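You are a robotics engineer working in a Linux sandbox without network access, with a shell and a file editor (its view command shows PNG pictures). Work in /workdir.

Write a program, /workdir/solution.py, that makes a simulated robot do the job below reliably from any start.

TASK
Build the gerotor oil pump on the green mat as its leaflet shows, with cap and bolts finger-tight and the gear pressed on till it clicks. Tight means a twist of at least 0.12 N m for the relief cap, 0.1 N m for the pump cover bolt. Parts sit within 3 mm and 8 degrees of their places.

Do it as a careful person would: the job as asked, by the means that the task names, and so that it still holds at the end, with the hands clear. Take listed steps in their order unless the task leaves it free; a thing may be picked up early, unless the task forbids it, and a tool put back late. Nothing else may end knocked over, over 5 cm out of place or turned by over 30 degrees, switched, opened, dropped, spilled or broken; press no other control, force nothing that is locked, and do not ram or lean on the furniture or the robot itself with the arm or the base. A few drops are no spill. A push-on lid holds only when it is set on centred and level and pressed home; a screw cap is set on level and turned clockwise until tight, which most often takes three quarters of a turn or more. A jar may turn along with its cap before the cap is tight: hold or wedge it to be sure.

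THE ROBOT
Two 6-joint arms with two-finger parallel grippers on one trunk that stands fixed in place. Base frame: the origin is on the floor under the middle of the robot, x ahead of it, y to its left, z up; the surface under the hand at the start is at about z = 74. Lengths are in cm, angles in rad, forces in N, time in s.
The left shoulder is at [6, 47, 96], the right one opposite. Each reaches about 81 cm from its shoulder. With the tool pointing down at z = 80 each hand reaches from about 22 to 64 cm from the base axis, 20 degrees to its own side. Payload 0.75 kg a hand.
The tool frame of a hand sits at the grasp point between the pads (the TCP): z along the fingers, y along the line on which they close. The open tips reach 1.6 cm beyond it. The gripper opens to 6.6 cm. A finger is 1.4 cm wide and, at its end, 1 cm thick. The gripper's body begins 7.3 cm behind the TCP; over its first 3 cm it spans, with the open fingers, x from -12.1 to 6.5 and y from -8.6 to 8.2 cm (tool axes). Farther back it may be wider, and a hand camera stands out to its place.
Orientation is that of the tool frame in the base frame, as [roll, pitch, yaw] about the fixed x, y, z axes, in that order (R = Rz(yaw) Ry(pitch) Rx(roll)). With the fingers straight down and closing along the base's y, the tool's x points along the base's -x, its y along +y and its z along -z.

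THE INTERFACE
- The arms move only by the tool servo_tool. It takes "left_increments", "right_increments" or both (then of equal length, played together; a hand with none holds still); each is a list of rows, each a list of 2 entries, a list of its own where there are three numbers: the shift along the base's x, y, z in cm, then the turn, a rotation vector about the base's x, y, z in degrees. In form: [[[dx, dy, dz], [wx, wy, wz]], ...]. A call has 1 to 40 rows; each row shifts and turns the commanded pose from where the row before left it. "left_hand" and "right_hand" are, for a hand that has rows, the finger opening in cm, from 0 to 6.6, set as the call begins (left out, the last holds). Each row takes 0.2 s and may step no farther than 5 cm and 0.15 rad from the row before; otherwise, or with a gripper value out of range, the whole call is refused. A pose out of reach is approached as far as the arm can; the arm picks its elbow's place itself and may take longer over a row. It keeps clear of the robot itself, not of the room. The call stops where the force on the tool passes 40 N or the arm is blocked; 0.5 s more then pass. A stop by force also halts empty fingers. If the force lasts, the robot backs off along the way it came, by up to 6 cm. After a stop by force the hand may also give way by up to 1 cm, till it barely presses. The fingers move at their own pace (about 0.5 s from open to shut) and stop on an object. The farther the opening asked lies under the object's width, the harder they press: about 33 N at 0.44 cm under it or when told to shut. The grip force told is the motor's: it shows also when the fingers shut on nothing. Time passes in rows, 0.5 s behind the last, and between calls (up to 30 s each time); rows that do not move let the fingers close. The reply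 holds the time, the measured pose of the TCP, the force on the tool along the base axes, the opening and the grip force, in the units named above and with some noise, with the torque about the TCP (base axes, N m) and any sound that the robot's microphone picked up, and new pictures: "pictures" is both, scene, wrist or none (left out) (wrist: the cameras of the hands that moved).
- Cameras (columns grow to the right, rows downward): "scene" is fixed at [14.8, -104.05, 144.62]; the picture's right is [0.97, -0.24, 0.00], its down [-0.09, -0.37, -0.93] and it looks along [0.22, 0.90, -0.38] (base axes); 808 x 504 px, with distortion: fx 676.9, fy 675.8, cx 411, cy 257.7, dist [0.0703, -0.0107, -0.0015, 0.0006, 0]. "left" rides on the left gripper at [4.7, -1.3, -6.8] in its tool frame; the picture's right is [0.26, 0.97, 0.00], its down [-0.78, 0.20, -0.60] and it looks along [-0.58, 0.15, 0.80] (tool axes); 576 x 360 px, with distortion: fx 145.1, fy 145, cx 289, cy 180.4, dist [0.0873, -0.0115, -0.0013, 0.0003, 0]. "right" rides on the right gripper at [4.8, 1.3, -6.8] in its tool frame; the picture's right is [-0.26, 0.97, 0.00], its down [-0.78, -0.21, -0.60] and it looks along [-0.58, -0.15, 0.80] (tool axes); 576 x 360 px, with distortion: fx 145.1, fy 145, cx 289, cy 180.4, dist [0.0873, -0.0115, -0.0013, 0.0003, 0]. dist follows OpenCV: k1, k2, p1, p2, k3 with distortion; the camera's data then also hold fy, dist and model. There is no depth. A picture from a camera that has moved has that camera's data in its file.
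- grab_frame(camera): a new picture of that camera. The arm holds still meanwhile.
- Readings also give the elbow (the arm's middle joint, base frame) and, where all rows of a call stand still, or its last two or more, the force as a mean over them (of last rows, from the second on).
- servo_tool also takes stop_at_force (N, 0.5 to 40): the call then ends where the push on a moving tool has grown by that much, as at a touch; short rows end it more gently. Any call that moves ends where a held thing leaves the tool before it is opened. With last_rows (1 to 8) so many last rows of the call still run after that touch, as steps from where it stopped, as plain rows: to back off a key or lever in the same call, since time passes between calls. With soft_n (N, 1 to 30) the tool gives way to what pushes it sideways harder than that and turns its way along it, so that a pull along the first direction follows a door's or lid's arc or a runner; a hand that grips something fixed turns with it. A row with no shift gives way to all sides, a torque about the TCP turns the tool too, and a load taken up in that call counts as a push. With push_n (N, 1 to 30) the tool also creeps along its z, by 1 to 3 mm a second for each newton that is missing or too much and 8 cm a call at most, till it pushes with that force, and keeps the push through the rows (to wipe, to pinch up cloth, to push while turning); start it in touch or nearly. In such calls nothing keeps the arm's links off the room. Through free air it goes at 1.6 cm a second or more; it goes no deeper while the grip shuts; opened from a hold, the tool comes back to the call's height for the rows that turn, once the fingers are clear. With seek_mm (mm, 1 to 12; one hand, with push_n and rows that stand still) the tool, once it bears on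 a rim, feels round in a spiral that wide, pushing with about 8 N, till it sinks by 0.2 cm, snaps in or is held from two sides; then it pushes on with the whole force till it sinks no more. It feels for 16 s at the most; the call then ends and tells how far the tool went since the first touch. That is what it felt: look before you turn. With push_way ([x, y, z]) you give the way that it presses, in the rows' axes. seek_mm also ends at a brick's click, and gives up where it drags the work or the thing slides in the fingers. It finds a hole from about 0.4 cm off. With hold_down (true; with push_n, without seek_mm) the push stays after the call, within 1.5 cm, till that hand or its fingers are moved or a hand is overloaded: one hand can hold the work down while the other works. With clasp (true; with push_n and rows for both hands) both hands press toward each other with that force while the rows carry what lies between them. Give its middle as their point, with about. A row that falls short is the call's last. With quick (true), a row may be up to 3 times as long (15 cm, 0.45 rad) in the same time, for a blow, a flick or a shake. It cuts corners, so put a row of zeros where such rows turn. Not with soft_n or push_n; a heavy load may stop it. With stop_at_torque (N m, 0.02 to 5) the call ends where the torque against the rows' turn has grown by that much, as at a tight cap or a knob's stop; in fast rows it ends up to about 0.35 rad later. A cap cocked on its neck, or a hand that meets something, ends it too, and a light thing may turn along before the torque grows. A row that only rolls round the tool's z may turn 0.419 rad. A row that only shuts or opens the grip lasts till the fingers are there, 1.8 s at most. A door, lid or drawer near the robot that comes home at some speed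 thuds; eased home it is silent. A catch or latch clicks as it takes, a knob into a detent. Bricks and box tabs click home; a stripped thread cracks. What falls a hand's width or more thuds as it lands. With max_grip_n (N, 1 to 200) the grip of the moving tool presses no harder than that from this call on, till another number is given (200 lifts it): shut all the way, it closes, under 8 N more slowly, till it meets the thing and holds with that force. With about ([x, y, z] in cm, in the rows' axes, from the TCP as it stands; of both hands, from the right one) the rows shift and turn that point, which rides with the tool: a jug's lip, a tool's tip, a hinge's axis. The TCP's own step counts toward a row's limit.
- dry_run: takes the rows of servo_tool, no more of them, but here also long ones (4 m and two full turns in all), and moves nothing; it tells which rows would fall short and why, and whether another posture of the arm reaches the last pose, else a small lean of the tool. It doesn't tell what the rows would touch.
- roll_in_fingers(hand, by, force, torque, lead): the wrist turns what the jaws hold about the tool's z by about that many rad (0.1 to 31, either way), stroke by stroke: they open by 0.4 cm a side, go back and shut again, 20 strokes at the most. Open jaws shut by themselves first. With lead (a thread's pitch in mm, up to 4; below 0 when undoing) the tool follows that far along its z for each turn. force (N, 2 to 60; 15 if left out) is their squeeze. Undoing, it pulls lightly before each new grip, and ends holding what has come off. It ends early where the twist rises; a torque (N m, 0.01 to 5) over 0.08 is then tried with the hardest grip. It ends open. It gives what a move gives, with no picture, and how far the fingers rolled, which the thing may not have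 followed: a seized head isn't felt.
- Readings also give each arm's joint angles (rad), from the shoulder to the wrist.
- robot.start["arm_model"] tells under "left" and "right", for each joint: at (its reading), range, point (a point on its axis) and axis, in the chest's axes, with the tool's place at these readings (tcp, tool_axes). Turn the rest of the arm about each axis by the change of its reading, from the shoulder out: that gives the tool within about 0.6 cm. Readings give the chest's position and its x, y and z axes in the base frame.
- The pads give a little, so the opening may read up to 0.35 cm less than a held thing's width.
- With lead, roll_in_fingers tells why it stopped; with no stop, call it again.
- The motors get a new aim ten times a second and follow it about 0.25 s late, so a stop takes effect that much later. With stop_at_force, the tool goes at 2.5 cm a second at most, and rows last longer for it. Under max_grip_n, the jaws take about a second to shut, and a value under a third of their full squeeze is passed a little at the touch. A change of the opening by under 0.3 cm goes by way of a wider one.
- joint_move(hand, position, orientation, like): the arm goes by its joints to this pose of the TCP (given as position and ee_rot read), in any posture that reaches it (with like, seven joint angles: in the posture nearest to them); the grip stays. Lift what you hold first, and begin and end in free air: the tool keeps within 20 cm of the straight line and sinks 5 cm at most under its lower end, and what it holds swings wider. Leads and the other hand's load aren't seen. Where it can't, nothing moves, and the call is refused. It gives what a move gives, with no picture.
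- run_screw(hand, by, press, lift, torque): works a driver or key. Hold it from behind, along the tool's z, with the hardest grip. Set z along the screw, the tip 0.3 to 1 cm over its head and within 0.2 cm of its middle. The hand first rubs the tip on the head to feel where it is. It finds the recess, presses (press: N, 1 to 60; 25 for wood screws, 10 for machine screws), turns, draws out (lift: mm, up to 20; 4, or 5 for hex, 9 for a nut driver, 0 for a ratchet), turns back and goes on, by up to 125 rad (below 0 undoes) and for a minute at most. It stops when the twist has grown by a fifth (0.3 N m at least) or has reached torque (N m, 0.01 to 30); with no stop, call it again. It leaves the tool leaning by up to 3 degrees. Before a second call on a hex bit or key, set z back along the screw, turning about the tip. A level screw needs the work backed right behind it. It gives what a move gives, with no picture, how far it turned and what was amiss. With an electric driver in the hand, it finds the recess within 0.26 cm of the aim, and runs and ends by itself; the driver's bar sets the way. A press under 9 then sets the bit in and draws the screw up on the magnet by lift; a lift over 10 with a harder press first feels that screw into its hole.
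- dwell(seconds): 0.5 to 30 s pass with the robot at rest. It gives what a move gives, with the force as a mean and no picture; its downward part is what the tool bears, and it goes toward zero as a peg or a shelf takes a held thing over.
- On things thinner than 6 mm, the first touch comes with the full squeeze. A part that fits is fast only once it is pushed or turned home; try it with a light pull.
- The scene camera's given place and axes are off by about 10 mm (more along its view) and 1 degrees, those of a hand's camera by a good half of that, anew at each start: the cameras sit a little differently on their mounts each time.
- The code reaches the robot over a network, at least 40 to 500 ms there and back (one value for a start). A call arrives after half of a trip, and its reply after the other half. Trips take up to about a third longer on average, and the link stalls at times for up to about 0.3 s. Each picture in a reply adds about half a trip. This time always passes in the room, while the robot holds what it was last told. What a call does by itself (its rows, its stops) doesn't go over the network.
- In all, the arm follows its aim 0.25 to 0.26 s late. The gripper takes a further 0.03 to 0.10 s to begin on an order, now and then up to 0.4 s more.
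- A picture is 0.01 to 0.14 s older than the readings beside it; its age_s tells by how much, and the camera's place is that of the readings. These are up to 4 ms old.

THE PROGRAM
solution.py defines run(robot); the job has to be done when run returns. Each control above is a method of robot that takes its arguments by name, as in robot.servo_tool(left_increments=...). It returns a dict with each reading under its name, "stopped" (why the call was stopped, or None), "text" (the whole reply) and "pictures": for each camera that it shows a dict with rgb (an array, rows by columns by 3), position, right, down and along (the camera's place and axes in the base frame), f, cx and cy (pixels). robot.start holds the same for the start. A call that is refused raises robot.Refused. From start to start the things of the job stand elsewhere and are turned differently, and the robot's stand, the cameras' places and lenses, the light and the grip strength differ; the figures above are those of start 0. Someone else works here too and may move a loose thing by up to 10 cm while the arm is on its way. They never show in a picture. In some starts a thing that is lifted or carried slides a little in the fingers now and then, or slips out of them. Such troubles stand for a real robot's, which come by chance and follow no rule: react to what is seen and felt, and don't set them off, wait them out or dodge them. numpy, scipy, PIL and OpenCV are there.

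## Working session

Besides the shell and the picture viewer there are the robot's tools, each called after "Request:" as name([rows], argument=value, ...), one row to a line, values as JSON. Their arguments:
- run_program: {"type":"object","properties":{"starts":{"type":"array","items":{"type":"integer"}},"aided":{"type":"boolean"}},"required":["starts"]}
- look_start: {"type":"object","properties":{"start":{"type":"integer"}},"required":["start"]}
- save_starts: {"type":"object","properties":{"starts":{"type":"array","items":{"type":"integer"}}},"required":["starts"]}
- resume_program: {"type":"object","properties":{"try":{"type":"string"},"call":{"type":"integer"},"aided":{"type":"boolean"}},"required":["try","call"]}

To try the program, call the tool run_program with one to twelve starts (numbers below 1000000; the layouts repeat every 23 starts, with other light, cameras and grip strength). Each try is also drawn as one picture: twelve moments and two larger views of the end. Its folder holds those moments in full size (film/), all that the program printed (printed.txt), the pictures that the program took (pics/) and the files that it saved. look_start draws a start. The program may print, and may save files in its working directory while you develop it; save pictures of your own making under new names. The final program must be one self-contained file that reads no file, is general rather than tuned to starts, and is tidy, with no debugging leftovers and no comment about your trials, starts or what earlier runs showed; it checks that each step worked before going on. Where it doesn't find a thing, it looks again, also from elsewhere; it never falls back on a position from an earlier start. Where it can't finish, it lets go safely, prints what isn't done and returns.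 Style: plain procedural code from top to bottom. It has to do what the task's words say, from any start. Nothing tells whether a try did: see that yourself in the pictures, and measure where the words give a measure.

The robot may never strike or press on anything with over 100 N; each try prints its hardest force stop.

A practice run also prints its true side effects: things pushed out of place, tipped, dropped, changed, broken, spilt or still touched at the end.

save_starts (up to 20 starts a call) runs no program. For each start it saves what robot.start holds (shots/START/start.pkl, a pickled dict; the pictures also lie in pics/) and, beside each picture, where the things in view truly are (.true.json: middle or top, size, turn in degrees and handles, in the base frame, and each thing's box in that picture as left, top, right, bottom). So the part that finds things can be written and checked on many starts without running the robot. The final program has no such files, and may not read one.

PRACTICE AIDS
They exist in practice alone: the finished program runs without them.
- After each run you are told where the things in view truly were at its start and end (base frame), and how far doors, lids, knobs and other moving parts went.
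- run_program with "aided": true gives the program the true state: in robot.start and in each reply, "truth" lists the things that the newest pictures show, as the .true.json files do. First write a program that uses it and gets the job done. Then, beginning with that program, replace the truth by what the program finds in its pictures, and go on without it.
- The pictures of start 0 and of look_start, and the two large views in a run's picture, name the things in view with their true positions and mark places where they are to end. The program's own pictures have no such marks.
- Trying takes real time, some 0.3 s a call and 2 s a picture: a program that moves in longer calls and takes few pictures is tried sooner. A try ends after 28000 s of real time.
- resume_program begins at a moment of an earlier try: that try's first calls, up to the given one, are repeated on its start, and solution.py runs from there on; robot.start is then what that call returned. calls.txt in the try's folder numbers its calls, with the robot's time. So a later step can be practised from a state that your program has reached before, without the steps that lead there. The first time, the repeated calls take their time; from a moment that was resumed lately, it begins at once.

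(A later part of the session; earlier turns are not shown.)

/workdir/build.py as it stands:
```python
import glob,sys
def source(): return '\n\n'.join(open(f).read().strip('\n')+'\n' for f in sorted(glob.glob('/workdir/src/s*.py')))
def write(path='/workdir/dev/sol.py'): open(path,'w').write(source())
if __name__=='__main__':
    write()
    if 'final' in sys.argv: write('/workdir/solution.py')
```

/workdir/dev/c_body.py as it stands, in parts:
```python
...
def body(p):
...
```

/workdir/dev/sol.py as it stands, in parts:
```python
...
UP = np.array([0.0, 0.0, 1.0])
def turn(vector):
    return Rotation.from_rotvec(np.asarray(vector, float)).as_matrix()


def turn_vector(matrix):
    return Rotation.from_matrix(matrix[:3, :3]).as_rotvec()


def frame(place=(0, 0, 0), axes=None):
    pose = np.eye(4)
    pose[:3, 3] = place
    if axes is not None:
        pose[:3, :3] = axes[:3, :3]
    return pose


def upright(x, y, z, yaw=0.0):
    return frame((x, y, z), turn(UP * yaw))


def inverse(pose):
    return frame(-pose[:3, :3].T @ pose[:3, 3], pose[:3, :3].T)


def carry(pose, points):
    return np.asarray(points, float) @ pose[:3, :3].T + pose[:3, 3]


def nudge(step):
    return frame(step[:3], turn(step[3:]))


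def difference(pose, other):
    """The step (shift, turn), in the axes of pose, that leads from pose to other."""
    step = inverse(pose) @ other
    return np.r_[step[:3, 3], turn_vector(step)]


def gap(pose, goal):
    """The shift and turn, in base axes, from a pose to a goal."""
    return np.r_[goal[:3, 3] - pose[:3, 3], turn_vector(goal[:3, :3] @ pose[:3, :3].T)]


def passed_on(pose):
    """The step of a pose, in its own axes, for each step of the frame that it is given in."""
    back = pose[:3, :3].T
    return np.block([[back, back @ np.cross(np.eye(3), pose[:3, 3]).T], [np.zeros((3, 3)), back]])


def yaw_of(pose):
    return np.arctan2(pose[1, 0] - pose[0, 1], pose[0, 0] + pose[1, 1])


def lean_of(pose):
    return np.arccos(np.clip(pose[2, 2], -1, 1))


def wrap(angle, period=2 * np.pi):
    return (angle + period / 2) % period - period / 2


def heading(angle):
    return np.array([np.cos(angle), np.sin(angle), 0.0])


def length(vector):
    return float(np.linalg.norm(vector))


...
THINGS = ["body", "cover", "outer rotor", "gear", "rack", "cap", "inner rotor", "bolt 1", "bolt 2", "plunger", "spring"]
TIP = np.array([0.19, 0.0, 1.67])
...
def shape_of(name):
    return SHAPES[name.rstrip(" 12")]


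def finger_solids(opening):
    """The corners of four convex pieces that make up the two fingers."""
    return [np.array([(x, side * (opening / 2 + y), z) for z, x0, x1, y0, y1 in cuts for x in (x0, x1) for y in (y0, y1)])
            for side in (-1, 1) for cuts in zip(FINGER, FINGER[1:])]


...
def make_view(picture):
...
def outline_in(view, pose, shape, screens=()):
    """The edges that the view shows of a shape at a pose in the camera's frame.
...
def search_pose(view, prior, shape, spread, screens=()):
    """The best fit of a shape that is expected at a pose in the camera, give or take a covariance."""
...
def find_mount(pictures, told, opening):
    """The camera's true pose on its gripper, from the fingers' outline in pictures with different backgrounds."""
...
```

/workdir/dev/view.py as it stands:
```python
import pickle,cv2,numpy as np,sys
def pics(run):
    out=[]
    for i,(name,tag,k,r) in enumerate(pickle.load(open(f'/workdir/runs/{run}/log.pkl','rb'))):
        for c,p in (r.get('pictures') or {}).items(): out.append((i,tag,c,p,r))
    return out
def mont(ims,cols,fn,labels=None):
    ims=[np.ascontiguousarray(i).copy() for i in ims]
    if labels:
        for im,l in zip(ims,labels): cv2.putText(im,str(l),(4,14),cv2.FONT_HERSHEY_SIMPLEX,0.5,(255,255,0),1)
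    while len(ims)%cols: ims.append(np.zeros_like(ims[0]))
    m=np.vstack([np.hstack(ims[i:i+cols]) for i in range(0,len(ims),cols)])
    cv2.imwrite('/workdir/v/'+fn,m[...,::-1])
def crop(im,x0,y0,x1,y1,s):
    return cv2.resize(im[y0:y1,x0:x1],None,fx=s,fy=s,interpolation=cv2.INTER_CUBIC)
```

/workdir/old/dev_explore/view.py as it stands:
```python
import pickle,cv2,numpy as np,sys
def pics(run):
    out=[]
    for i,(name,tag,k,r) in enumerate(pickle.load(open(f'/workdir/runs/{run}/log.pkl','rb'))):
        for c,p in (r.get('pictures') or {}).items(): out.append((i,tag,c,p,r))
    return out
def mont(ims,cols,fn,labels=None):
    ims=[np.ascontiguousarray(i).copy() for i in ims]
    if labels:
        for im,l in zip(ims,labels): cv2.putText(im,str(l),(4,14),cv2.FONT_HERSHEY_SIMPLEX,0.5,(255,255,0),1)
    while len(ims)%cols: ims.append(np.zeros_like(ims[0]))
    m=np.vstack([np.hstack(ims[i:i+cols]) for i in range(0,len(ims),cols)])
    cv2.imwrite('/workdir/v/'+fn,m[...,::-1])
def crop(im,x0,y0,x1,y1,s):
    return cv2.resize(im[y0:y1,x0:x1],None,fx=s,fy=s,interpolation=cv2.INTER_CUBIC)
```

```bash
cd /workdir/src && cat > s5_world.py <<'E'
# ---------------------------------------------------------------- what the robot believes
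# One Kalman filter holds the errors of the joint readings, the play of each arm and the pose of every thing.
# Each node has six entries in it. A thing's parent is the room (None), a hand or the pump body.

HANDS = ("left", "right")
JOINTS = [0, 1, 3, 4, 5, 6]
NODES = [hand + part for hand in HANDS for part in (" joints", " play", "")] + THINGS
PLAY = np.array([0.12, 0.12, 0.1, 0.005, 0.005, 0.005])
world = {}


def slot(name):
    return slice(6 * NODES.index(name), 6 * NODES.index(name) + 6)


def known(name):
    return name in world["pose"]


def make_chain(start, hand):
    model = start["arm_model"][hand]
    chest = frame(start["chest position"], np.array(start["chest axes"], float).T)
    axes = np.array(model["axis"], float)[JOINTS] @ chest[:3, :3].T
    tool = turn(turn_vector(np.array(model["tool_axes"], float).T))
    return {"at": np.array(model["at"], float)[JOINTS], "range": np.array(model["range"], float)[JOINTS],
            "points": carry(chest, np.array(model["point"], float)[JOINTS]),
            "axes": axes / np.linalg.norm(axes, axis=1, keepdims=True), "tool": chest @ frame(model["tcp"], tool)}


def forward(chain, joints):
    """The tool's pose, and its shift and turn in base axes for a step of each joint."""
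    turns = Rotation.from_rotvec(chain["axes"] * (joints - chain["at"])[:, None]).as_matrix()
    pose, points, axes = np.eye(4), [], []
    for point, axis, matrix in zip(chain["points"], chain["axes"], turns):
        points.append(carry(pose, point))
        axes.append(pose[:3, :3] @ axis)
        pose = pose @ frame(point - matrix @ point, matrix)
    pose = pose @ chain["tool"]
    return pose, np.vstack([np.cross(axes, pose[:3, 3] - points).T, np.transpose(axes)])


def solve_joints(chain, goal, joints):
    """The joint angles near the given ones that reach the goal, or None."""
    scale = np.array([1, 1, 1, 20, 20, 20])
    for _ in range(25):
        pose, rates = forward(chain, joints)
        miss, rates = gap(pose, goal) * scale, rates * scale[:, None]
        if length(miss) < 0.002:
            return joints
        step = np.linalg.solve(rates.T @ rates + 0.02 * np.eye(6), rates.T @ miss)
        joints = joints + step / max(1, np.abs(step).max() / 0.4)
    return None


def read_pose(reply, hand):
    return frame(reply[hand + "_position"], Rotation.from_euler("xyz", reply[hand + "_ee_rot"]).as_matrix())


def set_node(name, parent, pose, spread):
    """Gives a node a new pose that owes nothing to what was believed before."""
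    world["parent"][name], world["pose"][name] = parent, pose
    world["spread"][slot(name), :] = world["spread"][:, slot(name)] = 0
    doubt(name, spread)


def doubt(name, spread):
    world["spread"][slot(name), slot(name)] += np.diag(np.square(spread))


def start_world(robot):
    world.clear()
    world.update(robot=robot, parent={}, pose={}, spread=np.zeros((6 * len(NODES),) * 2), walls=np.zeros((0, 3)))
    for hand in HANDS:
        told = inverse(read_pose(robot.start, hand)) @ make_view(robot.start["pictures"][hand])["told"]
        world[hand] = {"chain": make_chain(robot.start, hand), "mount": told, "error": np.zeros(6), "slack": np.zeros(6)}
        doubt(hand + " joints", np.radians([2.5, 1.5, 2.5, 6, 3, 4]))
        set_node(hand + " play", hand + " joints", np.eye(4), PLAY)
        set_node(hand, hand + " play", frame((0, 0, 0)), [0.15, 0.1, 0.3, 0.005, 0.007, 0.005])
    take_readings(robot.start)


def take_readings(reply):
    """Notes where the motors stand. The farther an arm has gone, the less is known of its play."""
    for hand in HANDS:
        arm = world[hand]
        pose, rough = read_pose(reply, hand), np.array(reply[hand + "_joint angles"], float)[JOINTS]
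        joints = solve_joints(arm["chain"], pose, rough)
        keep = np.exp(-length(gap(arm.get("read", pose), pose) * [1, 1, 1, 10, 10, 10]) / 10)
        arm.update(read=pose, joints=rough if joints is None else joints, opening=reply[hand + "_gripper_width"])
        name = hand + " play"
        world["pose"][name] = nudge(keep * difference(np.eye(4), world["pose"][name]))
        world["spread"][slot(name), :] *= keep
        world["spread"][:, slot(name)] *= keep
        doubt(name, PLAY * np.sqrt(1 - keep ** 2))


def locate(name):
    """A node's pose in the room, and its step in its own axes for each entry of the filter."""
    rates = np.zeros((6, len(world["spread"])))
    if name is None:
        return np.eye(4), rates
    if name.endswith("joints"):
        arm = world[name.split()[0]]
        pose, turned = forward(arm["chain"], arm["joints"] + arm["error"])
        rates[:, slot(name)] = np.kron(np.eye(2), pose[:3, :3].T) @ turned
        return pose, rates
    base, rates = locate(world["parent"][name])
    rates = passed_on(world["pose"][name]) @ rates
    rates[:, slot(name)] += np.eye(6)
    return base @ world["pose"][name], rates


def where(name):
    return locate(name)[0]


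def relate(base, name):
    """Like locate, but as seen from another node."""
    (origin, origin_rates), (pose, rates) = locate(base), locate(name)
    pose = inverse(origin) @ pose
    return pose, rates - passed_on(pose) @ origin_rates


def attach(name, parent):
    """From now on the thing moves with this parent."""
    pose, rates = relate(parent, name)
    change = np.eye(len(world["spread"]))
    change[slot(name)] = rates
    world["spread"] = change @ world["spread"] @ change.T
    world["parent"][name], world["pose"][name] = parent, pose


def learn(rates, step, information):
    """Takes in a measurement that has moved the entries picked by the rates by this step."""
    shared = world["spread"] @ rates.T
    before = np.linalg.inv(rates @ shared)
    gain = shared @ before
    spread = world["spread"] - gain @ shared.T + gain @ np.linalg.inv(before + information) @ gain.T
    world["spread"] = (spread + spread.T) / 2
    change = gain @ step
    for hand in HANDS:
        world[hand]["error"] = world[hand]["error"] + change[slot(hand + " joints")]
    for name in world["pose"]:
        world["pose"][name] = world["pose"][name] @ nudge(change[slot(name)])


def assume(base, name, pose, spread):
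    """Takes in that a node stands at about this pose on another."""
    expected, rates = relate(base, name)
    information = np.diag(1 / np.square(spread))
    before = np.linalg.inv(rates @ world["spread"] @ rates.T)
    learn(rates, np.linalg.solve(before + information, information @ difference(expected, pose)), information)


def hand_view(hand, reply):
    view = make_view(reply["pictures"][hand])
    back = inverse(world[hand]["mount"])
    solids = finger_solids(world[hand]["opening"])
    return dict(view, hand=hand, back=back, fingers=[ConvexHull(carry(back, solid)).equations for solid in solids])


def screens_for(view, name, pose):
    """The other things that lie near the line of sight to a pose in the camera."""
    camera = view["back"] @ inverse(where(view["hand"]))
    others = [(shape_of(other), camera @ where(other)) for other in THINGS if other != name and known(other)]
    ray = pose[:3, 3] / length(pose[:3, 3])
    return [(shape, place) for shape, place in others if length(np.cross(place[:3, 3], ray))
            < np.abs(shape["bounds"]).max() + np.abs(shape_of(name)["bounds"]).max()]


def match(view, name):
    """Fits a thing to the picture near where it is believed to be."""
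    pose, rates = relate(view["hand"], name)
    pose = view["back"] @ pose
    fit = search_pose(view, pose, shape_of(name), rates @ world["spread"] @ rates.T, screens_for(view, name, pose))
    return dict(fit, rates=rates, step=difference(pose, fit["pose"]))


def measure(view, name):
    """Whether the picture shows the thing where it is believed to be; if so, the belief is corrected."""
    fit = match(view, name)
    good = fit["score"] > 0.42 and fit["strain"] < 30
    if good:
        learn(fit["rates"], fit["step"], fit["information"])
    return good
E
cat > s6_move.py <<'E'
# ---------------------------------------------------------------- moving an arm
# Each joint follows its command only outside a dead band. Its slack is where the command stands within that band.

DOWN = np.diag([-1.0, 1.0, -1.0])
BAND = np.array([0.003, 0.022, 0.011, 0.004, 0.004, 0.003])
STILL = [[0.0, 0.0, 0.0], [0.0, 0.0, 0.0]]
WIDE = 6.6


def call(control, **arguments):
    reply = getattr(world["robot"], control)(**arguments)
    take_readings(reply)
    return reply


def servo(hand, rows, opening=None, **options):
    if opening is not None:
        options[hand + "_hand"] = float(np.clip(opening, 0, WIDE))
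    return call("servo_tool", **{hand + "_increments": rows}, **options)


def tool_pose(tips, facing, tilt=0.0):
    """The tool with its fingertips at a point, its camera looking along a heading and its fingers tilted that way."""
    return frame(tips, turn(UP * facing) @ turn((0, -tilt, 0)) @ DOWN) @ frame(-TIP)


def facing_of(tool):
    return np.arctan2(-tool[0, 1], tool[1, 1])


def from_shoulder(hand, point):
    """How far a point lies from the shoulder, level, and along which heading."""
    x, y = point[:2] - world[hand]["chain"]["points"][1, :2]
    return np.hypot(x, y), np.arctan2(y, x)


def joints_for(hand, goal, margin=0.0):
    """The readings at which the tool truly stands at the goal, or None if the arm can't get there."""
    arm = world[hand]
    bearing = from_shoulder(hand, goal[:3, 3])[1]
    seed = np.array([-bearing, 0.7, 1.2, 0.0, 1.1, wrap(facing_of(goal) - bearing)])
    joints = solve_joints(arm["chain"], goal @ inverse(world["pose"][hand + " play"] @ world["pose"][hand]), seed)
    if joints is None:
        return None
    joints = joints - arm["error"]
    low, high = arm["chain"]["range"].T
    return joints if (joints > low + 0.08 + margin).all() and (joints < high - 0.05).all() else None


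def turn_joints(hand, change, pace=2.5, free=True, boost=0.0, **options):
    """Turns the joints by so much, taking up their slack first. In free air no slack can exceed its band."""
    arm = world[hand]
    start, way = arm["joints"], np.sign(change) * (np.abs(change) > 1e-4)
    extra = way * (np.maximum(0, 0.8 * BAND - way * arm["slack"]) + boost * BAND)
    aim = start + arm["slack"]
    span = gap(forward(arm["chain"], aim)[0], forward(arm["chain"], aim + change)[0])
    turned = max(np.abs(change).max(), length(span[3:]))
    count = int(max(length(span[:3]) / pace, turned / 0.08)) + 1
    for _ in range(3):
        poses = [forward(arm["chain"], aim + (extra + change * row / count) * (row > 0))[0] for row in range(count + 1)]
        steps = np.array([gap(a, b) for a, b in zip(poses, poses[1:])])
        count = int(np.ceil(count * max(1, np.linalg.norm(steps[1:, 3:], axis=1).max(initial=0) / 0.085)))
    if length(steps[0, :3]) > 4.5 or length(steps[0, 3:]) > 0.14:
        steps = np.vstack([np.tile(steps[0] / 4, (4, 1)), steps[1:]])
    rows = [[step[:3].tolist(), np.degrees(step[3:]).tolist()] for step in steps]
    for first in range(0, len(rows), 40):
        reply = servo(hand, rows[first:first + 40], **options)
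        if reply["stopped"]:
            arm["slack"] = np.zeros(6)
            return reply
    moved = arm["joints"] - start
    slack = arm["slack"] + extra + change - moved
    if free:
        slack = np.where(way * moved > 0.002, way * BAND, np.clip(slack, -BAND, BAND))
    arm["slack"] = slack
    return reply


def move(hand, goal, **options):
    joints = joints_for(hand, goal)
    if joints is None:
        raise RuntimeError(f"the {hand} arm can't reach a pose")
    return turn_joints(hand, joints - world[hand]["joints"], **options)


def settle(hand, goal, point=TIP, tolerance=0.03):
    """Creeps up on a goal until a point of the tool is within the tolerance of its place sideways."""
    arm = world[hand]
    allowed = np.array([tolerance, tolerance, max(0.08, tolerance), 0.012, 0.012, 0.004 + tolerance / 20])
    stuck = np.zeros(6)
    for _ in range(10):
        pose = where(hand)
        miss = gap(pose @ frame(point), goal @ frame(point)) / allowed
        if np.abs(miss).max() < 1:
            return True
        rates = forward(arm["chain"], arm["joints"] + arm["error"])[1]
        rates[:3] += np.cross(rates[3:].T, pose[:3, :3] @ point).T
        rates /= allowed[:, None]
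        change = np.linalg.solve(rates.T @ rates + np.eye(6), rates.T @ miss)
        for joint in (2, 1, 0):
            take_up = BAND[joint] - np.sign(change[joint]) * arm["slack"][joint]
            if abs(change[joint]) < 0.2 * take_up:
                others = rates * (np.arange(6) != joint)
                without = np.linalg.solve(others.T @ others + np.eye(6), others.T @ miss)
                if np.abs(others @ without - miss).max() < 0.8:
                    rates, change = others, without
        start = arm["joints"]
        turn_joints(hand, change, boost=0.2 * stuck)
        stuck = (np.sign(change) * (arm["joints"] - start) < 0.3 * np.abs(change)) * (np.abs(change) * BAND > 0)
    return False


def look(hand, names=THINGS):
    """Takes a picture with the hand's camera and tells which of these things it shows in their places."""
    view = hand_view(hand, servo(hand, [STILL], pictures="wrist"))
    return [name for name in names if known(name) and measure(view, name)]
E
cd .. && python3 build.py && cat > dev/drv.py <<'E'
"""dev driver: wraps sol with logging"""
import sys,pickle,time,copy,traceback,importlib
import numpy as np, cv2
import sol
from sol import *
np.set_printoptions(suppress=True,precision=2,linewidth=220)
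D={'n':0,'pics':[],'truth':{},'calls':0,'t0':time.time(),'quiet':False}
NAMES={'pump body':'body','outer rotor':'outer rotor','inner rotor with shaft':'inner rotor','pump cover':'cover','brass relief plunger':'plunger','red relief spring':'spring','relief cap':'cap','drive gear':'gear'}
MID={'body':(0,.97,2.05),'outer rotor':(0,0,.7),'inner rotor':(0,0,2.2),'cover':(0,0,1),'plunger':(0,0,.8),'spring':(0,0,1.2),'cap':(0,0,.95),'gear':(0,0,.9),'bolt 1':(0,0,-.2),'bolt 2':(0,0,-.2)}
def note_truth(r):
    for t in r.get('truth') or []:
        n=NAMES.get(t['name'])
        if t['name']=='pump cover bolt':
            c=[b for b in('bolt 1','bolt 2') if known(b)]
            if len(c)==2: n=min(c,key=lambda b:length(where(b)[:3,3]-t['centre']))
        if n: D['truth'][n]=dict(t,call=D['calls'])
def true_pose(n,t=None):
    t=t or D['truth'][n]
    return upright(*t['centre'],np.radians(t['yaw']+(30 if n.startswith(('cap','bolt')) else 0)))@frame(-np.array(MID[n]))
def tr(*names):
    for n in names:
        if n in D['truth'] and known(n):
            t=D['truth'][n]; W=where(n)
            print('   truth',n,t['centre'],'yaw',t['yaw'],'tilt',t['tilt'],'foot',t['foot_top_z'],'| est-true',carry(W,MID[n])-t['centre'],'yaw',round(np.degrees(wrap(yaw_of(W)-yaw_of(true_pose(n)))),1),'lean',round(np.degrees(lean_of(W)),1),'(stale)' if t['call']<D['calls'] else '')
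def overlay(view,names,scale=3,size=130):
    cam=view['back']@inverse(where(view['hand']))
    S=[(n,outline_in(view,cam@where(n),shape_of(n),screens_for(view,n,cam@where(n)))) for n in names if known(n)]
    return (np.clip(view['tone'],0,255).astype(np.uint8),[(n,s['pixels'].astype(np.float32)) for n,s in S])
_call=sol.call
def call(control,**k):
    r=_call(control,**k); D['calls']+=1; D['last']=r; note_truth(r)
    if r.get('stopped'): print('   STOP',D['calls'],r['stopped'])
    if control!='servo_tool' or any(x in k for x in('push_n','seek_mm','stop_at_force','stop_at_torque')) or 'heard' in r['text'] or 'sound' in r['text']:
        print('   TEXT',D['calls'],control,' | '.join(l for l in r['text'].split('\n') if not l.startswith(('left_','right_','chest','time'))))
    return r
sol.call=call
_match=sol.match
def match(view,name):
    f=_match(view,name); view.setdefault('log',[]).append(f"{name}:{f['score']:.2f}/{f['count']:.0f}/{f.get('strain',0):.0f}"); return f
sol.match=match
_hv=sol.hand_view
def hand_view(hand,reply):
    flush()
    v=_hv(hand,reply); D['view']=v; v['n']=D['n']; D['n']+=1; v['call']=D['calls']
    D['snap']=D.get('snap',[]); D['snap'].append({'hand':hand,'picture':reply['pictures'][hand],'world':copy.deepcopy({k:x for k,x in world.items() if k!='robot'}),'call':D['calls'],'truth':reply.get('truth')})
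    return v
sol.hand_view=hand_view
def flush():
    v=D.pop('view',None)
    if v is None: return
    print(f"  pic {v['n']} call {v['call']} {v['hand']}",' '.join(v.get('log',[])[-14:]))
    D['snap'][-1]['after']=copy.deepcopy({k:x for k,x in world.items() if k!='robot'})
_tr=sol.take_readings
def take_readings(r):
    flush(); _tr(r)
sol.take_readings=take_readings
def begin(robot):
    sys.stdout=open('out.txt','w',buffering=1); D['t0']=time.time()
def end():
    flush(); pickle.dump(D.get('snap',[]),open('snap.pkl','wb')); print('calls',D['calls'],'pics',D['n'],'real',round(time.time()-D['t0']),'cpu',round(time.process_time()),'sim',D.get('last',{}).get('time'))
def truth_init(robot):
    T=robot.start['truth']; s=[1,1,.02,.002,.002,.1]
    for t in T:
        if t['name'] in NAMES: n=NAMES[t['name']]; set_node(n,None,true_pose(n,t),s)
def seed(start):
    st=pickle.load(open(f'/workdir/shots/{start%23}/start.pkl','rb'))
    import json,glob
    seen={}
    for f in sorted(glob.glob(f'/workdir/shots/{start%23}/pics/*.true.json')):
        d=json.load(open(f)); d=d if isinstance(d,list) else d.get('things',d)
        for t in d: seen[(t['name'],tuple(t['centre']))]=t
    s=[.3,.3,.02,.002,.002,.05]
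    for t in seen.values():
        if t['name'] in NAMES: n=NAMES[t['name']]; set_node(n,None,true_pose(n,t),s)
    i=where('inner rotor')[:3,3]
    for k,t in enumerate(sorted([t for t in seen.values() if t['name']=='pump cover bolt'],key=lambda t:length(i-t['centre']))): set_node(f'bolt {k+1}',None,true_pose('bolt 1',t),s)
    set_node('rack',None,upright(i[0],i[1],74,yaw_of(where('spring'))),s)
def start_no():
    import os; return int(os.getcwd().split('start')[-1].split('_')[0])
E
cat > dev/show.py <<'E'
import sys,pickle,glob
from sol import *
from view import mont
def load(run):
    return pickle.load(open(glob.glob(f'/workdir/runs/*{run}/snap.pkl')[-1],'rb'))
def restore(s,key='after'):
    import copy
    world.clear(); world.update(copy.deepcopy(s.get(key,s['world']))); return hand_view(s['hand'],{'pictures':{s['hand']:s['picture']}})
def draw(s,c=(288,130),h=(110,90),sc=2.6,key='after',dots=True):
    v=restore(s,key); cam=v['back']@inverse(where(v['hand']))
    M=np.array([[sc,0,-(c[0]-h[0])*sc],[0,sc,-(c[1]-h[1])*sc]],float)
    im=cv2.warpAffine(s['picture']['rgb'],M,(int(2*h[0]*sc),int(2*h[1]*sc)),flags=cv2.INTER_CUBIC)
    for n,col in zip(THINGS,[(255,0,0),(0,255,255),(255,0,255),(255,128,0),(0,0,255),(255,0,255),(0,90,255),(0,0,255),(0,0,255),(0,255,255),(0,255,255)]):
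        if known(n) and dots:
            for p in outline_in(v,cam@where(n),shape_of(n),screens_for(v,n,cam@where(n)))['pixels']:
                q=M@np.r_[p,1]; cv2.circle(im,(int(q[0]*16),int(q[1]*16)),10,col,-1,cv2.LINE_AA,4)
    return im
if __name__=='__main__':
    S=load(sys.argv[1]); ids=[int(a) for a in sys.argv[2].split(',')]; mode=sys.argv[3] if len(sys.argv)>3 else ''
    k={}
    if 'f' in mode: k=dict(c=(288,180),h=(288,180),sc=1)
    if 'w' in mode: k=dict(c=(288,110),h=(200,110),sc=1.5)
    if 'z' in mode: k=dict(c=(288,140),h=(55,50),sc=4.4)
    mont([draw(S[i],dots='n' not in mode,key='world' if 'b' in mode else 'after',**k) for i in ids],min(len(ids),3 if 'z' in mode else 2),'a.png',ids)
E
cat > solution.py <<'E'
import sys; sys.path.insert(0,'/workdir/dev')
from drv import *
def run(robot):
    begin(robot)
    try:
        start_world(robot); seed(start_no())
        h='right' if start_no()%23 in (12,13) else 'left'; o='left' if h=='right' else 'right'; sg=1 if h=='left' else -1
        move(o,tool_pose((24,-sg*34,104),sg*0.7))
        R=[]
        for p in ((36,sg*14,94),(46,sg*20,92),(40,sg*6,90)):
            move(h,tool_pose(p,0.0,0.15)); R.append(servo(h,[STILL],pictures='wrist'))
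        world[h]['mount'],sc=find_mount([r['pictures'][h] for r in R],world[h]['mount'],world[h]['opening']); print('mount',sc,world[h]['mount'][:3,3])
        for p in ((40,sg*6,90),(36,sg*14,90),(46,sg*20,88)):
            move(h,tool_pose(p,0.0,0.15)); look(h); print(np.degrees(world[h]['error']),world['pose'][h][:3,3])
        _tj=sol.turn_joints
        def tj(hand,change,**k):
            q=world[hand]['joints']; s=world[hand]['slack']; r=_tj(hand,change,**k)
            print('      want',np.round(change*1e3,1),'got',np.round((world[hand]['joints']-q)*1e3,1),'slack',np.round(s*1e3).astype(int)); return r
        sol.turn_joints=tj
        b=where('body')[:3,3]; az=from_shoulder(h,b)[1]; b=b-heading(az)*3; A=turn(UP*az)
        rng=np.random.default_rng(1)
        for d in ((0,0,12),(0,0,6),(.2,0,6),(.1,0,6),(.1,.1,6),(.1,-.1,6),(.1,-.1,7),(0,0,6.5),(0,0,5.5),(-1,1,5.5),(-1,1,9),(-.9,.9,6)):
            G=tool_pose(b+A@d,az); move(h,G); c=D['calls']; g0=gap(where(h),G); ok=settle(h,G); g=gap(where(h),G)
            print(d,'first',g0[:3]@A*10,'settled',ok,D['calls']-c,g[:3]@A*10,g[3:]@A*1e3)
            look(h); g=gap(where(h),G); print('   after look',g[:3]@A*10,g[3:]@A*1e3); 
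        tr(*THINGS); print(np.degrees(world[h]['error']),world['pose'][h][:3,3])
    except Exception: traceback.print_exc(file=sys.stdout)
    finally: end()
E
```

```text
(no output)
```

Request:
run_program(starts=[6], aided=true)

```text
start 6: the program ran to its end; ended at 193 s after 142 calls; force stops 0; side effects: none; picture: runs/009_start6/film.png
truly, at the start (base frame, cm): pump body middle [45.1, 7.0, 76.0], turned 30.0 degrees; outer rotor middle [46.3, 26.2, 74.7], turned -68.0 degrees; inner rotor with shaft middle [32.5, 25.1, 78.2], turned -65.0 degrees; pump cover middle [59.0, 27.4, 75.0], turned 179.0 degrees; brass relief plunger middle [30.6, -6.2, 74.8], turned -97.0 degrees; red relief spring middle [32.5, 5.5, 76.1], turned -90.0 degrees; pump cover bolt middle [32.5, 17.0, 75.8], turned -90.0 degrees; pump cover bolt middle [32.5, 11.5, 75.8], turned -90.0 degrees; relief cap middle [36.9, -11.1, 74.9], turned -17.0 degrees; drive gear middle [45.5, -9.2, 74.9], turned 98.0 degrees; fuel injector middle [37.8, -17.2, 78.3], turned -90.0 degrees; fuel injector middle [37.8, -22.2, 78.3], turned -90.0 degrees; injector grommet middle [31.0, -16.8, 74.7], turned -90.0 degrees; injector grommet middle [31.0, -21.8, 74.7], turned -90.0 degrees; fuel injector middle [37.8, -27.2, 78.3], turned -90.0 degrees; injector grommet middle [31.0, -26.8, 74.7], turned -90.0 degrees
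truly, at the end (base frame, cm): pump body middle [45.1, 7.0, 76.0], turned 30.0 degrees; outer rotor middle [46.3, 26.2, 74.7], turned -68.0 degrees; inner rotor with shaft middle [32.5, 25.1, 78.2], turned -65.0 degrees; pump cover middle [59.0, 27.4, 75.0], turned 179.0 degrees; brass relief plunger middle [30.6, -6.2, 74.8], turned -97.0 degrees; red relief spring middle [32.5, 5.5, 76.1], turned -90.0 degrees; pump cover bolt middle [32.5, 17.0, 75.8], turned -90.0 degrees; pump cover bolt middle [32.5, 11.5, 75.8], turned -90.0 degrees; relief cap middle [36.9, -11.1, 74.9], turned -17.0 degrees; drive gear middle [45.5, -9.2, 74.9], turned 98.0 degrees; fuel injector middle [37.8, -17.2, 78.3], turned -90.0 degrees; injector grommet middle [31.0, -16.8, 74.7], turned -90.0 degrees; fuel injector middle [37.8, -32.2, 78.3], turned -90.0 degrees; rail spacer middle [31.0, -37.3, 76.0], turned -90.0 degrees; fuel injector middle [37.8, -22.2, 78.3], turned -90.0 degrees; fuel injector middle [37.8, -27.2, 78.3], turned -90.0 degrees
```

```bash
cd /workdir && cut -c1-200 runs/009_start6/out.txt | head -90; tail -14 runs/009_start6/out.txt | cut -c1-200
```

```text
mount 0.9590400338302829 [ 4.87 -1.28 -7.29]
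[-0.42 -0.55  0.64  1.57 -0.64 -0.75] [0.01 0.01 0.  ]
  pic 0 call 9 left body:0.73/319/0 cover:0.00/0/0 outer rotor:0.62/121/0 gear:0.73/150/0 rack:0.89/226/2 cap:0.79/63/0 inner rotor:0.53/176/0 bolt 1:0.78/45/0 bolt 2:0.76/37/0 plunger:0.00/0/0 spring
[-0.43 -0.47  0.69  1.55 -0.74 -0.78] [-0.    0.01 -0.13]
  pic 1 call 11 left body:0.75/256/0 cover:0.69/49/0 outer rotor:0.60/63/0 gear:0.70/145/1 rack:0.84/130/1 cap:0.77/107/2 inner rotor:0.62/122/0 bolt 1:0.60/27/0 bolt 2:0.52/20/0 plunger:0.00/0/0 spri
[-0.41 -0.36  0.65  1.46 -0.78 -0.72] [ 0.02  0.01 -0.17]
  pic 2 call 13 left body:0.79/408/1 cover:0.77/118/0 outer rotor:0.61/177/0 gear:0.74/51/1 rack:0.00/0/0 cap:0.00/0/0 inner rotor:0.00/0/0 bolt 1:0.00/0/0 bolt 2:0.00/0/0 plunger:0.00/0/0 spring:0.00
      want [ 171.1  317.8 -496.5   93.7  302.1 -672.3] got [ 165.3  319.2 -488.2  110.8  298.  -677.5] slack [ -3  22 -11   4  -4  -3]
      want [  5.1   0.  -10.3 -17.1   6.5   5.4] got [  2.6   9.9 -28.  -17.2  20.3   3.6] slack [  3  22 -11   4   4  -3]
      want [  2.4 -11.8  21.3   0.1 -17.3   1.5] got [  2.3  -0.1  27.4   5.1 -20.4   1.8] slack [  3  12 -11  -4   4   3]
      want [  0.1 -11.9  -5.7  -5.    2.9  -0.2] got [  0.2  -6.8 -22.2  -9.3  13.   -3.3] slack [  3 -22  11   4  -4   3]
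      want [ 0.  -4.8 15.9  3.9 -9.9  3.3] got [  0.6  -9.4  21.7   7.1 -13.2   5.6] slack [  3 -22 -11  -4   4  -3]
      want [ 0.   0.   2.6 -4.8 -5.3 -1.4] got [ 0.4 -1.9  3.5 -7.2 -4.7 -4. ] slack [  2 -22  11   4  -4   3]
      want [-1.2  0.   2.4  4.4 -4.1  1.5] got [-3.1  0.4  3.9  7.1 -5.4 -1.5] slack [  2 -20  11  -4  -4  -3]
      want [ 2.   0.  -2.2 -2.7  2.   3. ] got [ 4.4 -0.7 -8.4 -9.2  5.4  8.2] slack [ -3 -21  11   4  -4   3]
      want [-2.5  0.   7.5  6.5 -4.7 -5.3] got [ -4.7  -0.9  20.    9.2 -12.3  -6.3] slack [  3 -20 -11  -4   4   3]
      want [  2.2   0.  -10.8  -2.7   5.9   1. ] got [  1.7  -1.2 -11.5  -2.1   3.7   1.1] slack [ -3 -19  11   4  -4  -3]
      want [  0.4   8.9 -13.4  -0.6  16.7  -0.1] got [  1.1  -0.8 -11.8  -2.   12.6  -0.8] slack [  3 -18 -11  -4   4   2]
(0, 0, 12) first [1.36 0.57 2.96] settled False 10 [-1.19  0.1  -4.78] [-1.32 12.17  1.68]
   after look [-0.69 -0.17 -4.21] [-4.6  10.32 -0.95]
  pic 3 call 25 left body:0.78/389/1 cover:0.72/301/0 outer rotor:0.56/165/0 gear:0.00/0/0 rack:0.54/71/0 cap:0.83/14/1 inner rotor:0.00/0/0 bolt 1:0.00/0/0 bolt 2:0.00/0/0 plunger:0.73/45/0 spring:0.
      want [  -1.4   82.    68.6    4.7 -140.3   -3.3] got [  -1.    71.1   84.3    5.4 -140.4    1. ] slack [  2  22 -11  -3   4   3]
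      want [ -0.5  10.7 -14.6  -1.   -0.5  -3.7] got [ -0.7  12.7 -13.7  -3.3  -4.1  -8.5] slack [-3 22 11  4 -4 -3]
      want [ 0.   0.  -4.5  2.9  7.5  4.4] got [ -0.6   2.6 -11.1   6.5  11.5   1. ] slack [ -3  22 -11  -4  -4  -3]
      want [ 0.   0.   1.7 -2.1  1.2  2.3] got [ 0.3  2.   8.1 -8.3  3.1  8.9] slack [ -2  19 -11   4   4   3]
      want [  0.    0.  -10.1   5.3   2.3  -6. ] got [ -2.    0.1 -15.   11.4  -1.4 -12.7] slack [-2 17 11 -4  4  3]
      want [ 2.4  0.   4.7 -7.3  3.7  7.6] got [ 1.4 -0.8  9.6 -7.4  3.3  2.8] slack [  0  17 -11   4   4  -3]
      want [ 1.   0.  -3.2  0.1 -1.3  4.8] got [  2.1   1.4 -10.6  -4.1   1.5  13.4] slack [ 3 18 11 -4  4  3]
      want [ 0.   0.   4.7  1.2  0.1 -6.4] got [ 0.1 -0.2  9.4  0.  -1.2 -2.9] slack [  3  17 -11   0  -4   3]
      want [-1.2  0.  -4.2  4.   0.9 -5.6] got [ -1.6   1.6  -2.8   6.2   2.9 -11.7] slack [ 3 17 11  4  4 -3]
      want [  0.   -8.6  11.9  -1.  -16.3   5.2] got [ -2.    0.   12.6  -0.1 -21.6   2.5] slack [ -2  15 -11   4   4  -3]
      want [ 2.4 -9.1  0.  -2.   4.5  3.6] got [  2.5 -13.5   4.5  -7.3   7.1   4.8] slack [  0 -22  11  -4  -4   3]
(0, 0, 6) first [ 3.02  0.43 -1.7 ] settled False 10 [ 1.28 -0.95 -1.15] [-4.99 -2.22  0.76]
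   after look [ 1.69 -0.51 -1.1 ] [-5.81 -2.63  0.35]
  pic 4 call 37 left body:0.75/439/0 cover:0.64/293/0 outer rotor:0.49/110/1 gear:0.00/0/0 rack:0.49/60/0 cap:0.00/0/0 inner rotor:0.00/0/0 bolt 1:0.00/0/0 bolt 2:0.00/0/0 plunger:0.72/47/1 spring:0.0
      want [ -1.2  14.  -23.2   6.2   6.5  -3. ] got [ -3.2   7.8 -24.9  10.6   5.    2.2] slack [  3 -22   7  -4   4   3]
      want [ 2.1  7.1  0.  -4.4  3.4 -5.1] got [ 3.9  6.7 -5.1 -7.4  4.3 -5.8] slack [ -3  22 -11   4   4  -3]
      want [-1.8  0.   5.9  2.9 -1.7  0.8] got [-2.1 -1.3 11.7  6.3 -5.4  0.9] slack [ 3 22 -6 -4  4 -3]
      want [ 0.  -1.6  0.  -2.5 -2.6 -0.8] got [-0.   0.5  1.2 -7.4 -2.7  1.5] slack [-3 22 11  4 -4  2]
      want [ 0.   0.  -5.4  5.   4.7 -2.3] got [ -0.4  -0.6 -14.5   5.3   5.   -3.3] slack [ -3 -20  10  -4  -4  -3]
      want [ 0.   0.  10.3  0.8 -1.5  0.2] got [ 0.4 -0.3  6.2  1.1  1.1  4. ] slack [ -3 -19 -11   4   4  -3]
      want [ 0.   0.   4.7 -1.3 -3.4 -3. ] got [ -1.9  -0.2   2.9  -2.2  -0.9 -10.2] slack [ -3 -19  11   4  -4   3]
      want [ 2.4  0.   2.2 -0.3 -2.9  8.1] got [  2.7  -2.1  14.3  -1.  -11.   12.3] slack [ -1 -19  11  -4  -4  -3]
      want [ 0.   0.  -8.1 -0.2  3.8 -3.6] got [ -0.4  -0.2 -11.4   2.1   3.5  -4.2] slack [  3 -17  11  -3  -4   3]
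      want [ 0.1  0.   3.7 -1.4 -0.1  0. ] got [ 1.  -0.3  4.9 -0.1  0.3 -8. ] slack [  3 -16 -11  -4   4  -3]
      want [ 0.   0.  -0.5 -3.6 -1.1  9.7] got [ 0.9  0.7 -5.4 -7.4  0.1 13.4] slack [  2 -16  11  -4  -4   3]
(0.2, 0, 6) first [-1.71 -0.3  -3.88] settled False 10 [-1.08 -0.14 -1.07] [-5.63  6.98 -1.43]
   after look [-1.29 -0.23 -1.67] [-7.29  8.81 -0.62]
  pic 5 call 49 left body:0.75/435/0 cover:0.65/275/0 outer rotor:0.47/89/0 gear:0.00/0/0 rack:0.43/51/0 cap:0.00/0/0 inner rotor:0.00/0/0 bolt 1:0.00/0/0 bolt 2:0.00/0/0 plunger:0.74/45/0 spring:0.00
      want [-2.2  0.2  5.6  7.8  3.  -5.5] got [-1.7  1.2 12.5  8.6  4.1 -4.6] slack [  1 -17 -11  -4  -4   3]
      want [-0.5  0.  -8.8 -0.9  1.  -0.8] got [-0.9 -2.  -7.9 -3.2  1.9 -1.9] slack [-3 17 11  4  4 -3]
      want [ 0.   1.5  0.   3.4 -1.8  0.3] got [ -1.4   3.9 -10.1  11.6  -3.8  -1.2] slack [ -2  19 -11  -4   3  -2]
      want [ 1.9  0.   5.6 -9.4  6.8  2.3] got [  0.5   0.7   0.6 -15.8  10.7  -0.5] slack [-1 22 -1  4 -4  3]
      want [ 1.3  0.   3.8  6.4 -2.4  2.9] got [ 3.3  0.4 13.7  7.5 -8.9  9.1] slack [ 3 21 11 -4  4  3]
      want [-1.9 -5.5  0.  -1.3 -4.  -6.2] got [ -3.7  -0.3  -0.5  -2.3   1.5 -12. ] slack [ 3 21 11  4 -4  3]
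      want [ 1.8 -5.   0.   1.1 -5.   5.8] got [ 1.7 -3.1 -1.5  4.4 -0.2  7.3] slack [ -3 -22  11  -4  -4  -3]
      want [ 0.1 -1.1  0.  -3.3 -3.2 -1.4] got [ 0.7 -0.8 -1.7 -3.3 -3.5 -1.2] slack [  3 -22  11   4  -4   3]
      want [ 0.  -0.3  1.7 -1.6  0.3  0.9] got [ 2.  -5.   0.5 -7.4  1.5  1.4] slack [  2 -22  11  -4  -4  -3]
      want [ -2.6   0.   10.    7.3 -10.7  -1.6] got [-1.4 -1.   0.9 14.8 -7.1 -5.2] slack [  0 -22  11  -4   2   2]
      want [-1.1  0.  10.9 -7.5 -5.5  3.5] got [ -3.2  -3.6  29.1  -6.5 -22.4   2.4] slack [ -3 -21  11   4  -4  -3]
(0.1, 0, 6) first [2.45 0.43 2.47] settled False 10 [ 1.78 -0.94  3.02] [ 0.95  8.69 -1.28]
   after look [ 2.16 -2.2   2.71] [-5.85  9.52 -1.4 ]
  pic 6 call 61 left body:0.77/437/0 cover:0.65/276/0 outer rotor:0.49/97/0 gear:0.00/0/0 rack:0.44/57/0 cap:0.00/0/0 inner rotor:0.00/0/0 bolt 1:0.00/0/0 bolt 2:0.00/0/0 plunger:0.69/37/0 spring:0.00
      want [  0.1  11.6 -32.1   6.3  30.   -3.6] got [  2.    1.4 -35.1  11.9  29.7  -0.7] slack [ -3 -17  11  -4  -4   3]
      want [-1.9 11.8  0.  -5.7  3.8 -2.9] got [-2.3 12.8 -4.5 -5.3  9.5 -7.8] slack [  3  22 -11   4   4  -3]
(0.1, 0.1, 6) first [-2.44  2.09 -6.44] settled True 1 [-0.12 -0.17 -0.75] [ 0.48 -4.5   4.37]
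   after look [-0.33 -0.53 -0.8 ] [-0.87 -4.01  4.75]
  pic 7 call 64 left body:0.77/429/0 cover:0.65/277/0 outer rotor:0.49/99/0 gear:0.00/0/0 rack:0.46/56/0 cap:0.00/0/0 inner rotor:0.00/0/0 bolt 1:0.00/0/0 bolt 2:0.00/0/0 plunger:0.68/46/0 spring:0.00
      want [  4.3  -3.4   9.3   0.9 -10.    8.8] got [ 5.8 -0.3  0.6  0.2 -2.  13.8] slack [-3 22 -7 -4  4 -3]
      want [-1.5 -3.1  8.8  0.8 -8.1 -5. ] got [ -5.1  -0.3  16.1   7.2 -17.   -7.1] slack [  3 -21  11   4  -4   3]
      want [ 3.6 -2.9 -7.  -6.5  8.6  2.2] got [  4.6  -1.1 -16.5 -10.6  11.7   0.9] slack [ -3 -22  11   4  -4  -3]
      want [ 0.  -1.9  9.7  1.4 -3.2  3.2] got [ 1.8 -3.9 14.7 -1.1 -3.8  1.3] slack [  3 -22 -11  -4   4   3]
      want [-2.8  0.  -1.   5.2 -3.7 -0. ] got [ -1.7   0.3 -10.7   6.3  -1.6   1.3] slack [  1 -22  11   4  -4   3]
      want [-1.1  0.   9.  -1.1 -1.4 -1.3] got [-1.8 -1.4 14.8 -2.1 -2.4  0.9] slack [ -3 -22 -11   4  -4   2]
      want [ 0.   0.  -3.   2.8 -1.9 -3.5] got [-0.2 -1.  -9.8  3.1 -0.2  0.8] slack [ -2 -21  11  -4  -4  -3]
      want [ 0.   4.6  0.   0.1  5.6 -4.7] got [ -0.    0.5   0.1   4.2   1.2 -12.4] slack [ -2 -20 -11   4  -4  -3]
      want [ 0.   4.1  0.  -4.   4.3  7.7] got [-0.7  5.   0.2 -7.3  7.1  8.5] slack [ -2  22 -11   4   4  -3]
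      want [ 1.6  0.   0.   0.9 -3.5  0.9] got [ 1.6  2.6 -0.5  2.2  2.9  2.8] slack [ -1  22 -11  -4   4   3]
      want [ 0.  -3.3  0.  -1.3 -5.1 -1.9] got [  1.3  -0.7   1.2  -5.5 -12.6  -2.6] slack [  2  19 -11   4  -4   3]
(0.1, -0.1, 6) first [-0.6   0.66 -0.81] settled False 10 [-0.74 -0.09  1.78] [-3.91  2.28  3.44]
   after look [-0.91  0.05  1.7 ] [-7.35  4.15  4.54]
  pic 8 call 76 left body:0.76/428/0 cover:0.66/266/0 outer rotor:0.47/86/0 gear:0.00/0/0 rack:0.44/53/0 cap:0.00/0/0 inner rotor:0.00/0/0 bolt 1:0.00/0/0 bolt 2:0.00/0/0 plunger:0.67/42/0 spring:0.00
      want [ -2.8 -17.   -8.8   7.9  29.8  -1. ] got [ -3.1 -14.9  -1.5  16.1  20.3  -1.8] slack [  1 -20 -11  -4  -4  -3]
      want [ 0.  -2.2 -6.9 -7.3  9.2  0.2] got [-0.4 -2.2 -3.3 -9.3 15.6  0.2] slack [ -3 -22 -11   4   4  -2]
      want [ 0.  -0.1 -3.3  3.  -6.5 -0.8] got [ -0.5  -0.3 -11.1   4.2   4.4   0.1] slack [ -3 -22 -11  -4   4   2]
      want [  1.3   0.    8.3  -3.2 -11.4   0.5] got [  2.6  -1.4  15.7  -7.5 -17.2   5.3] slack [ -2 -22 -11   4  -4  -3]
      want [-1.3  0.  -4.8  4.2  2.9 -4.8] got [ -1.    0.4  -9.3   7.3   1.6 -12.3] slack [  3 -20  11  -4  -4   3]
      want [-0.3  2.   0.  -3.2  6.1  7.6] got [-1.3  1.  -6.4 -7.2 12.6  7.6] slack [ -3 -21 -11   4   4  -3]
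      want [ 0.   0.   8.3  6.5 -8.4 -1.8] got [ -1.8  -0.9  13.9  12.6 -13.1  -0.4] slack [-2 19 -5 -4  4  3]
      want [ 2.7  0.9 -5.5 -8.6  4.6  0.4] got [  1.7   1.6  -2.5 -10.5   1.1   5. ] slack [ 0 19 11  4 -4 -3]
   after look [ 0.03  0.09 -0.19] [ 3.62 -9.64 -2.86]
   truth body [45.1, 7.0, 76.0] yaw 30.0 tilt 0 foot [74.0, 78.1] | est-true [ 0.07 -0.1   0.04] yaw -0.2 lean 0.1 
   truth cover [59.0, 27.4, 75.0] yaw 179.0 tilt 0 foot [74.0, 76.0] | est-true [-0.01 -0.02 -0.01] yaw -0.4 lean 0.2 
   truth outer rotor [46.3, 26.2, 74.7] yaw -68.0 tilt 0 foot [74.0, 75.4] | est-true [ 0.02 -0.   -0.02] yaw -0.2 lean 0.1 
   truth gear [45.5, -9.2, 74.9] yaw 98.0 tilt 0 foot [74.0, 75.8] | est-true [ 0.01 -0.13 -0.  ] yaw 0.4 lean 0.0 
   truth cap [36.9, -11.1, 74.9] yaw -17.0 tilt 0 foot [74.0, 75.9] | est-true [ 0.05 -0.18 -0.  ] yaw 0.3 lean 0.0 
   truth inner rotor [32.5, 25.1, 78.2] yaw -65.0 tilt 0 foot [74.9, 81.5] | est-true [-0.   -0.01 -0.  ] yaw -0.7 lean 0.0 
   truth bolt 1 [32.5, 17.0, 75.8] yaw -90.0 tilt 0 foot [74.5, 77.1] | est-true [ 0.    0.05 -0.  ] yaw 0.0 lean 0.0 
   truth bolt 2 [32.5, 11.5, 75.8] yaw -90.0 tilt 0 foot [74.5, 77.1] | est-true [0.   0.04 0.  ] yaw -0.0 lean 0.0 
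   truth plunger [30.6, -6.2, 74.8] yaw -97.0 tilt 0 foot [74.0, 75.6] | est-true [ 0.07 -0.08 -0.02] yaw 1.0 lean 0.1 
   truth spring [32.5, 5.5, 76.1] yaw -90.0 tilt 0 foot [74.9, 77.3] | est-true [ 0.09 -0.04  0.  ] yaw -0.2 lean 0.0 
[-0.39 -0.27  0.74  1.24 -1.03 -0.56] [ 0.09  0.   -0.27]
  pic 14 call 142 left body:0.75/417/0 cover:0.66/302/0 outer rotor:0.51/137/0 gear:0.00/0/0 rack:0.49/69/0 cap:0.00/0/0 inner rotor:0.00/0/0 bolt 1:0.00/0/0 bolt 2:0.00/0/0 plunger:0.71/45/0 spring:0
calls 142 pics 15 real 185 cpu 15 sim 192.2
```

```bash
cd /workdir && cat > solution.py <<'E'
import sys; sys.path.insert(0,'/workdir/dev')
from drv import *
def run(robot):
    begin(robot); L=[]
    try:
        start_world(robot); n=start_no()
        h='right' if n%2 else 'left'; o='left' if h=='right' else 'right'; sg=1 if h=='left' else -1
        move(o,tool_pose((24,-sg*34,104),sg*0.7))
        p=np.array([42,sg*12,84.]); az=from_shoulder(h,p)[1]; A=turn(UP*az)
        move(h,tool_pose(p+UP*8,az)); move(h,tool_pose(p,az))
        ch=world[h]['chain']; aim=world[h]['joints'].copy(); a0=aim.copy()
        def step(d,tag):
            nonlocal aim
            g=gap(forward(ch,aim)[0],forward(ch,aim+d)[0]); aim=aim+d
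            r=servo(h,[[g[:3].tolist(),np.degrees(g[3:]).tolist()]])
            L.append((tag,aim-a0,world[h]['joints']-a0,np.array(r[h+'_joint angles'])[JOINTS]-a0,r[h+'_position'],r[h+'_ee_rot'],r['time'],r[h+'_force'],r[h+'_ft_torque']))
        for i in range(6): step(np.zeros(6),'still')
        S=np.array([1.5,7,4,2,2,2])*1e-3
        for sign,cnt in ((1,5),(-1,11),(1,11),(-1,5)):
            for i in range(cnt): step(S*sign*[1,1,-1,1,-1,1],'ramp')
        for j in (0,1,2,4):
            for sign,cnt in ((1,4),(-1,8),(1,4)):
                for i in range(cnt): step(np.eye(6)[j]*S*sign*1.3,'j%d'%j)
    except Exception: traceback.print_exc(file=sys.stdout)
    finally: pickle.dump(L,open('L.pkl','wb')); end()
E
```

```text
(no output)
```

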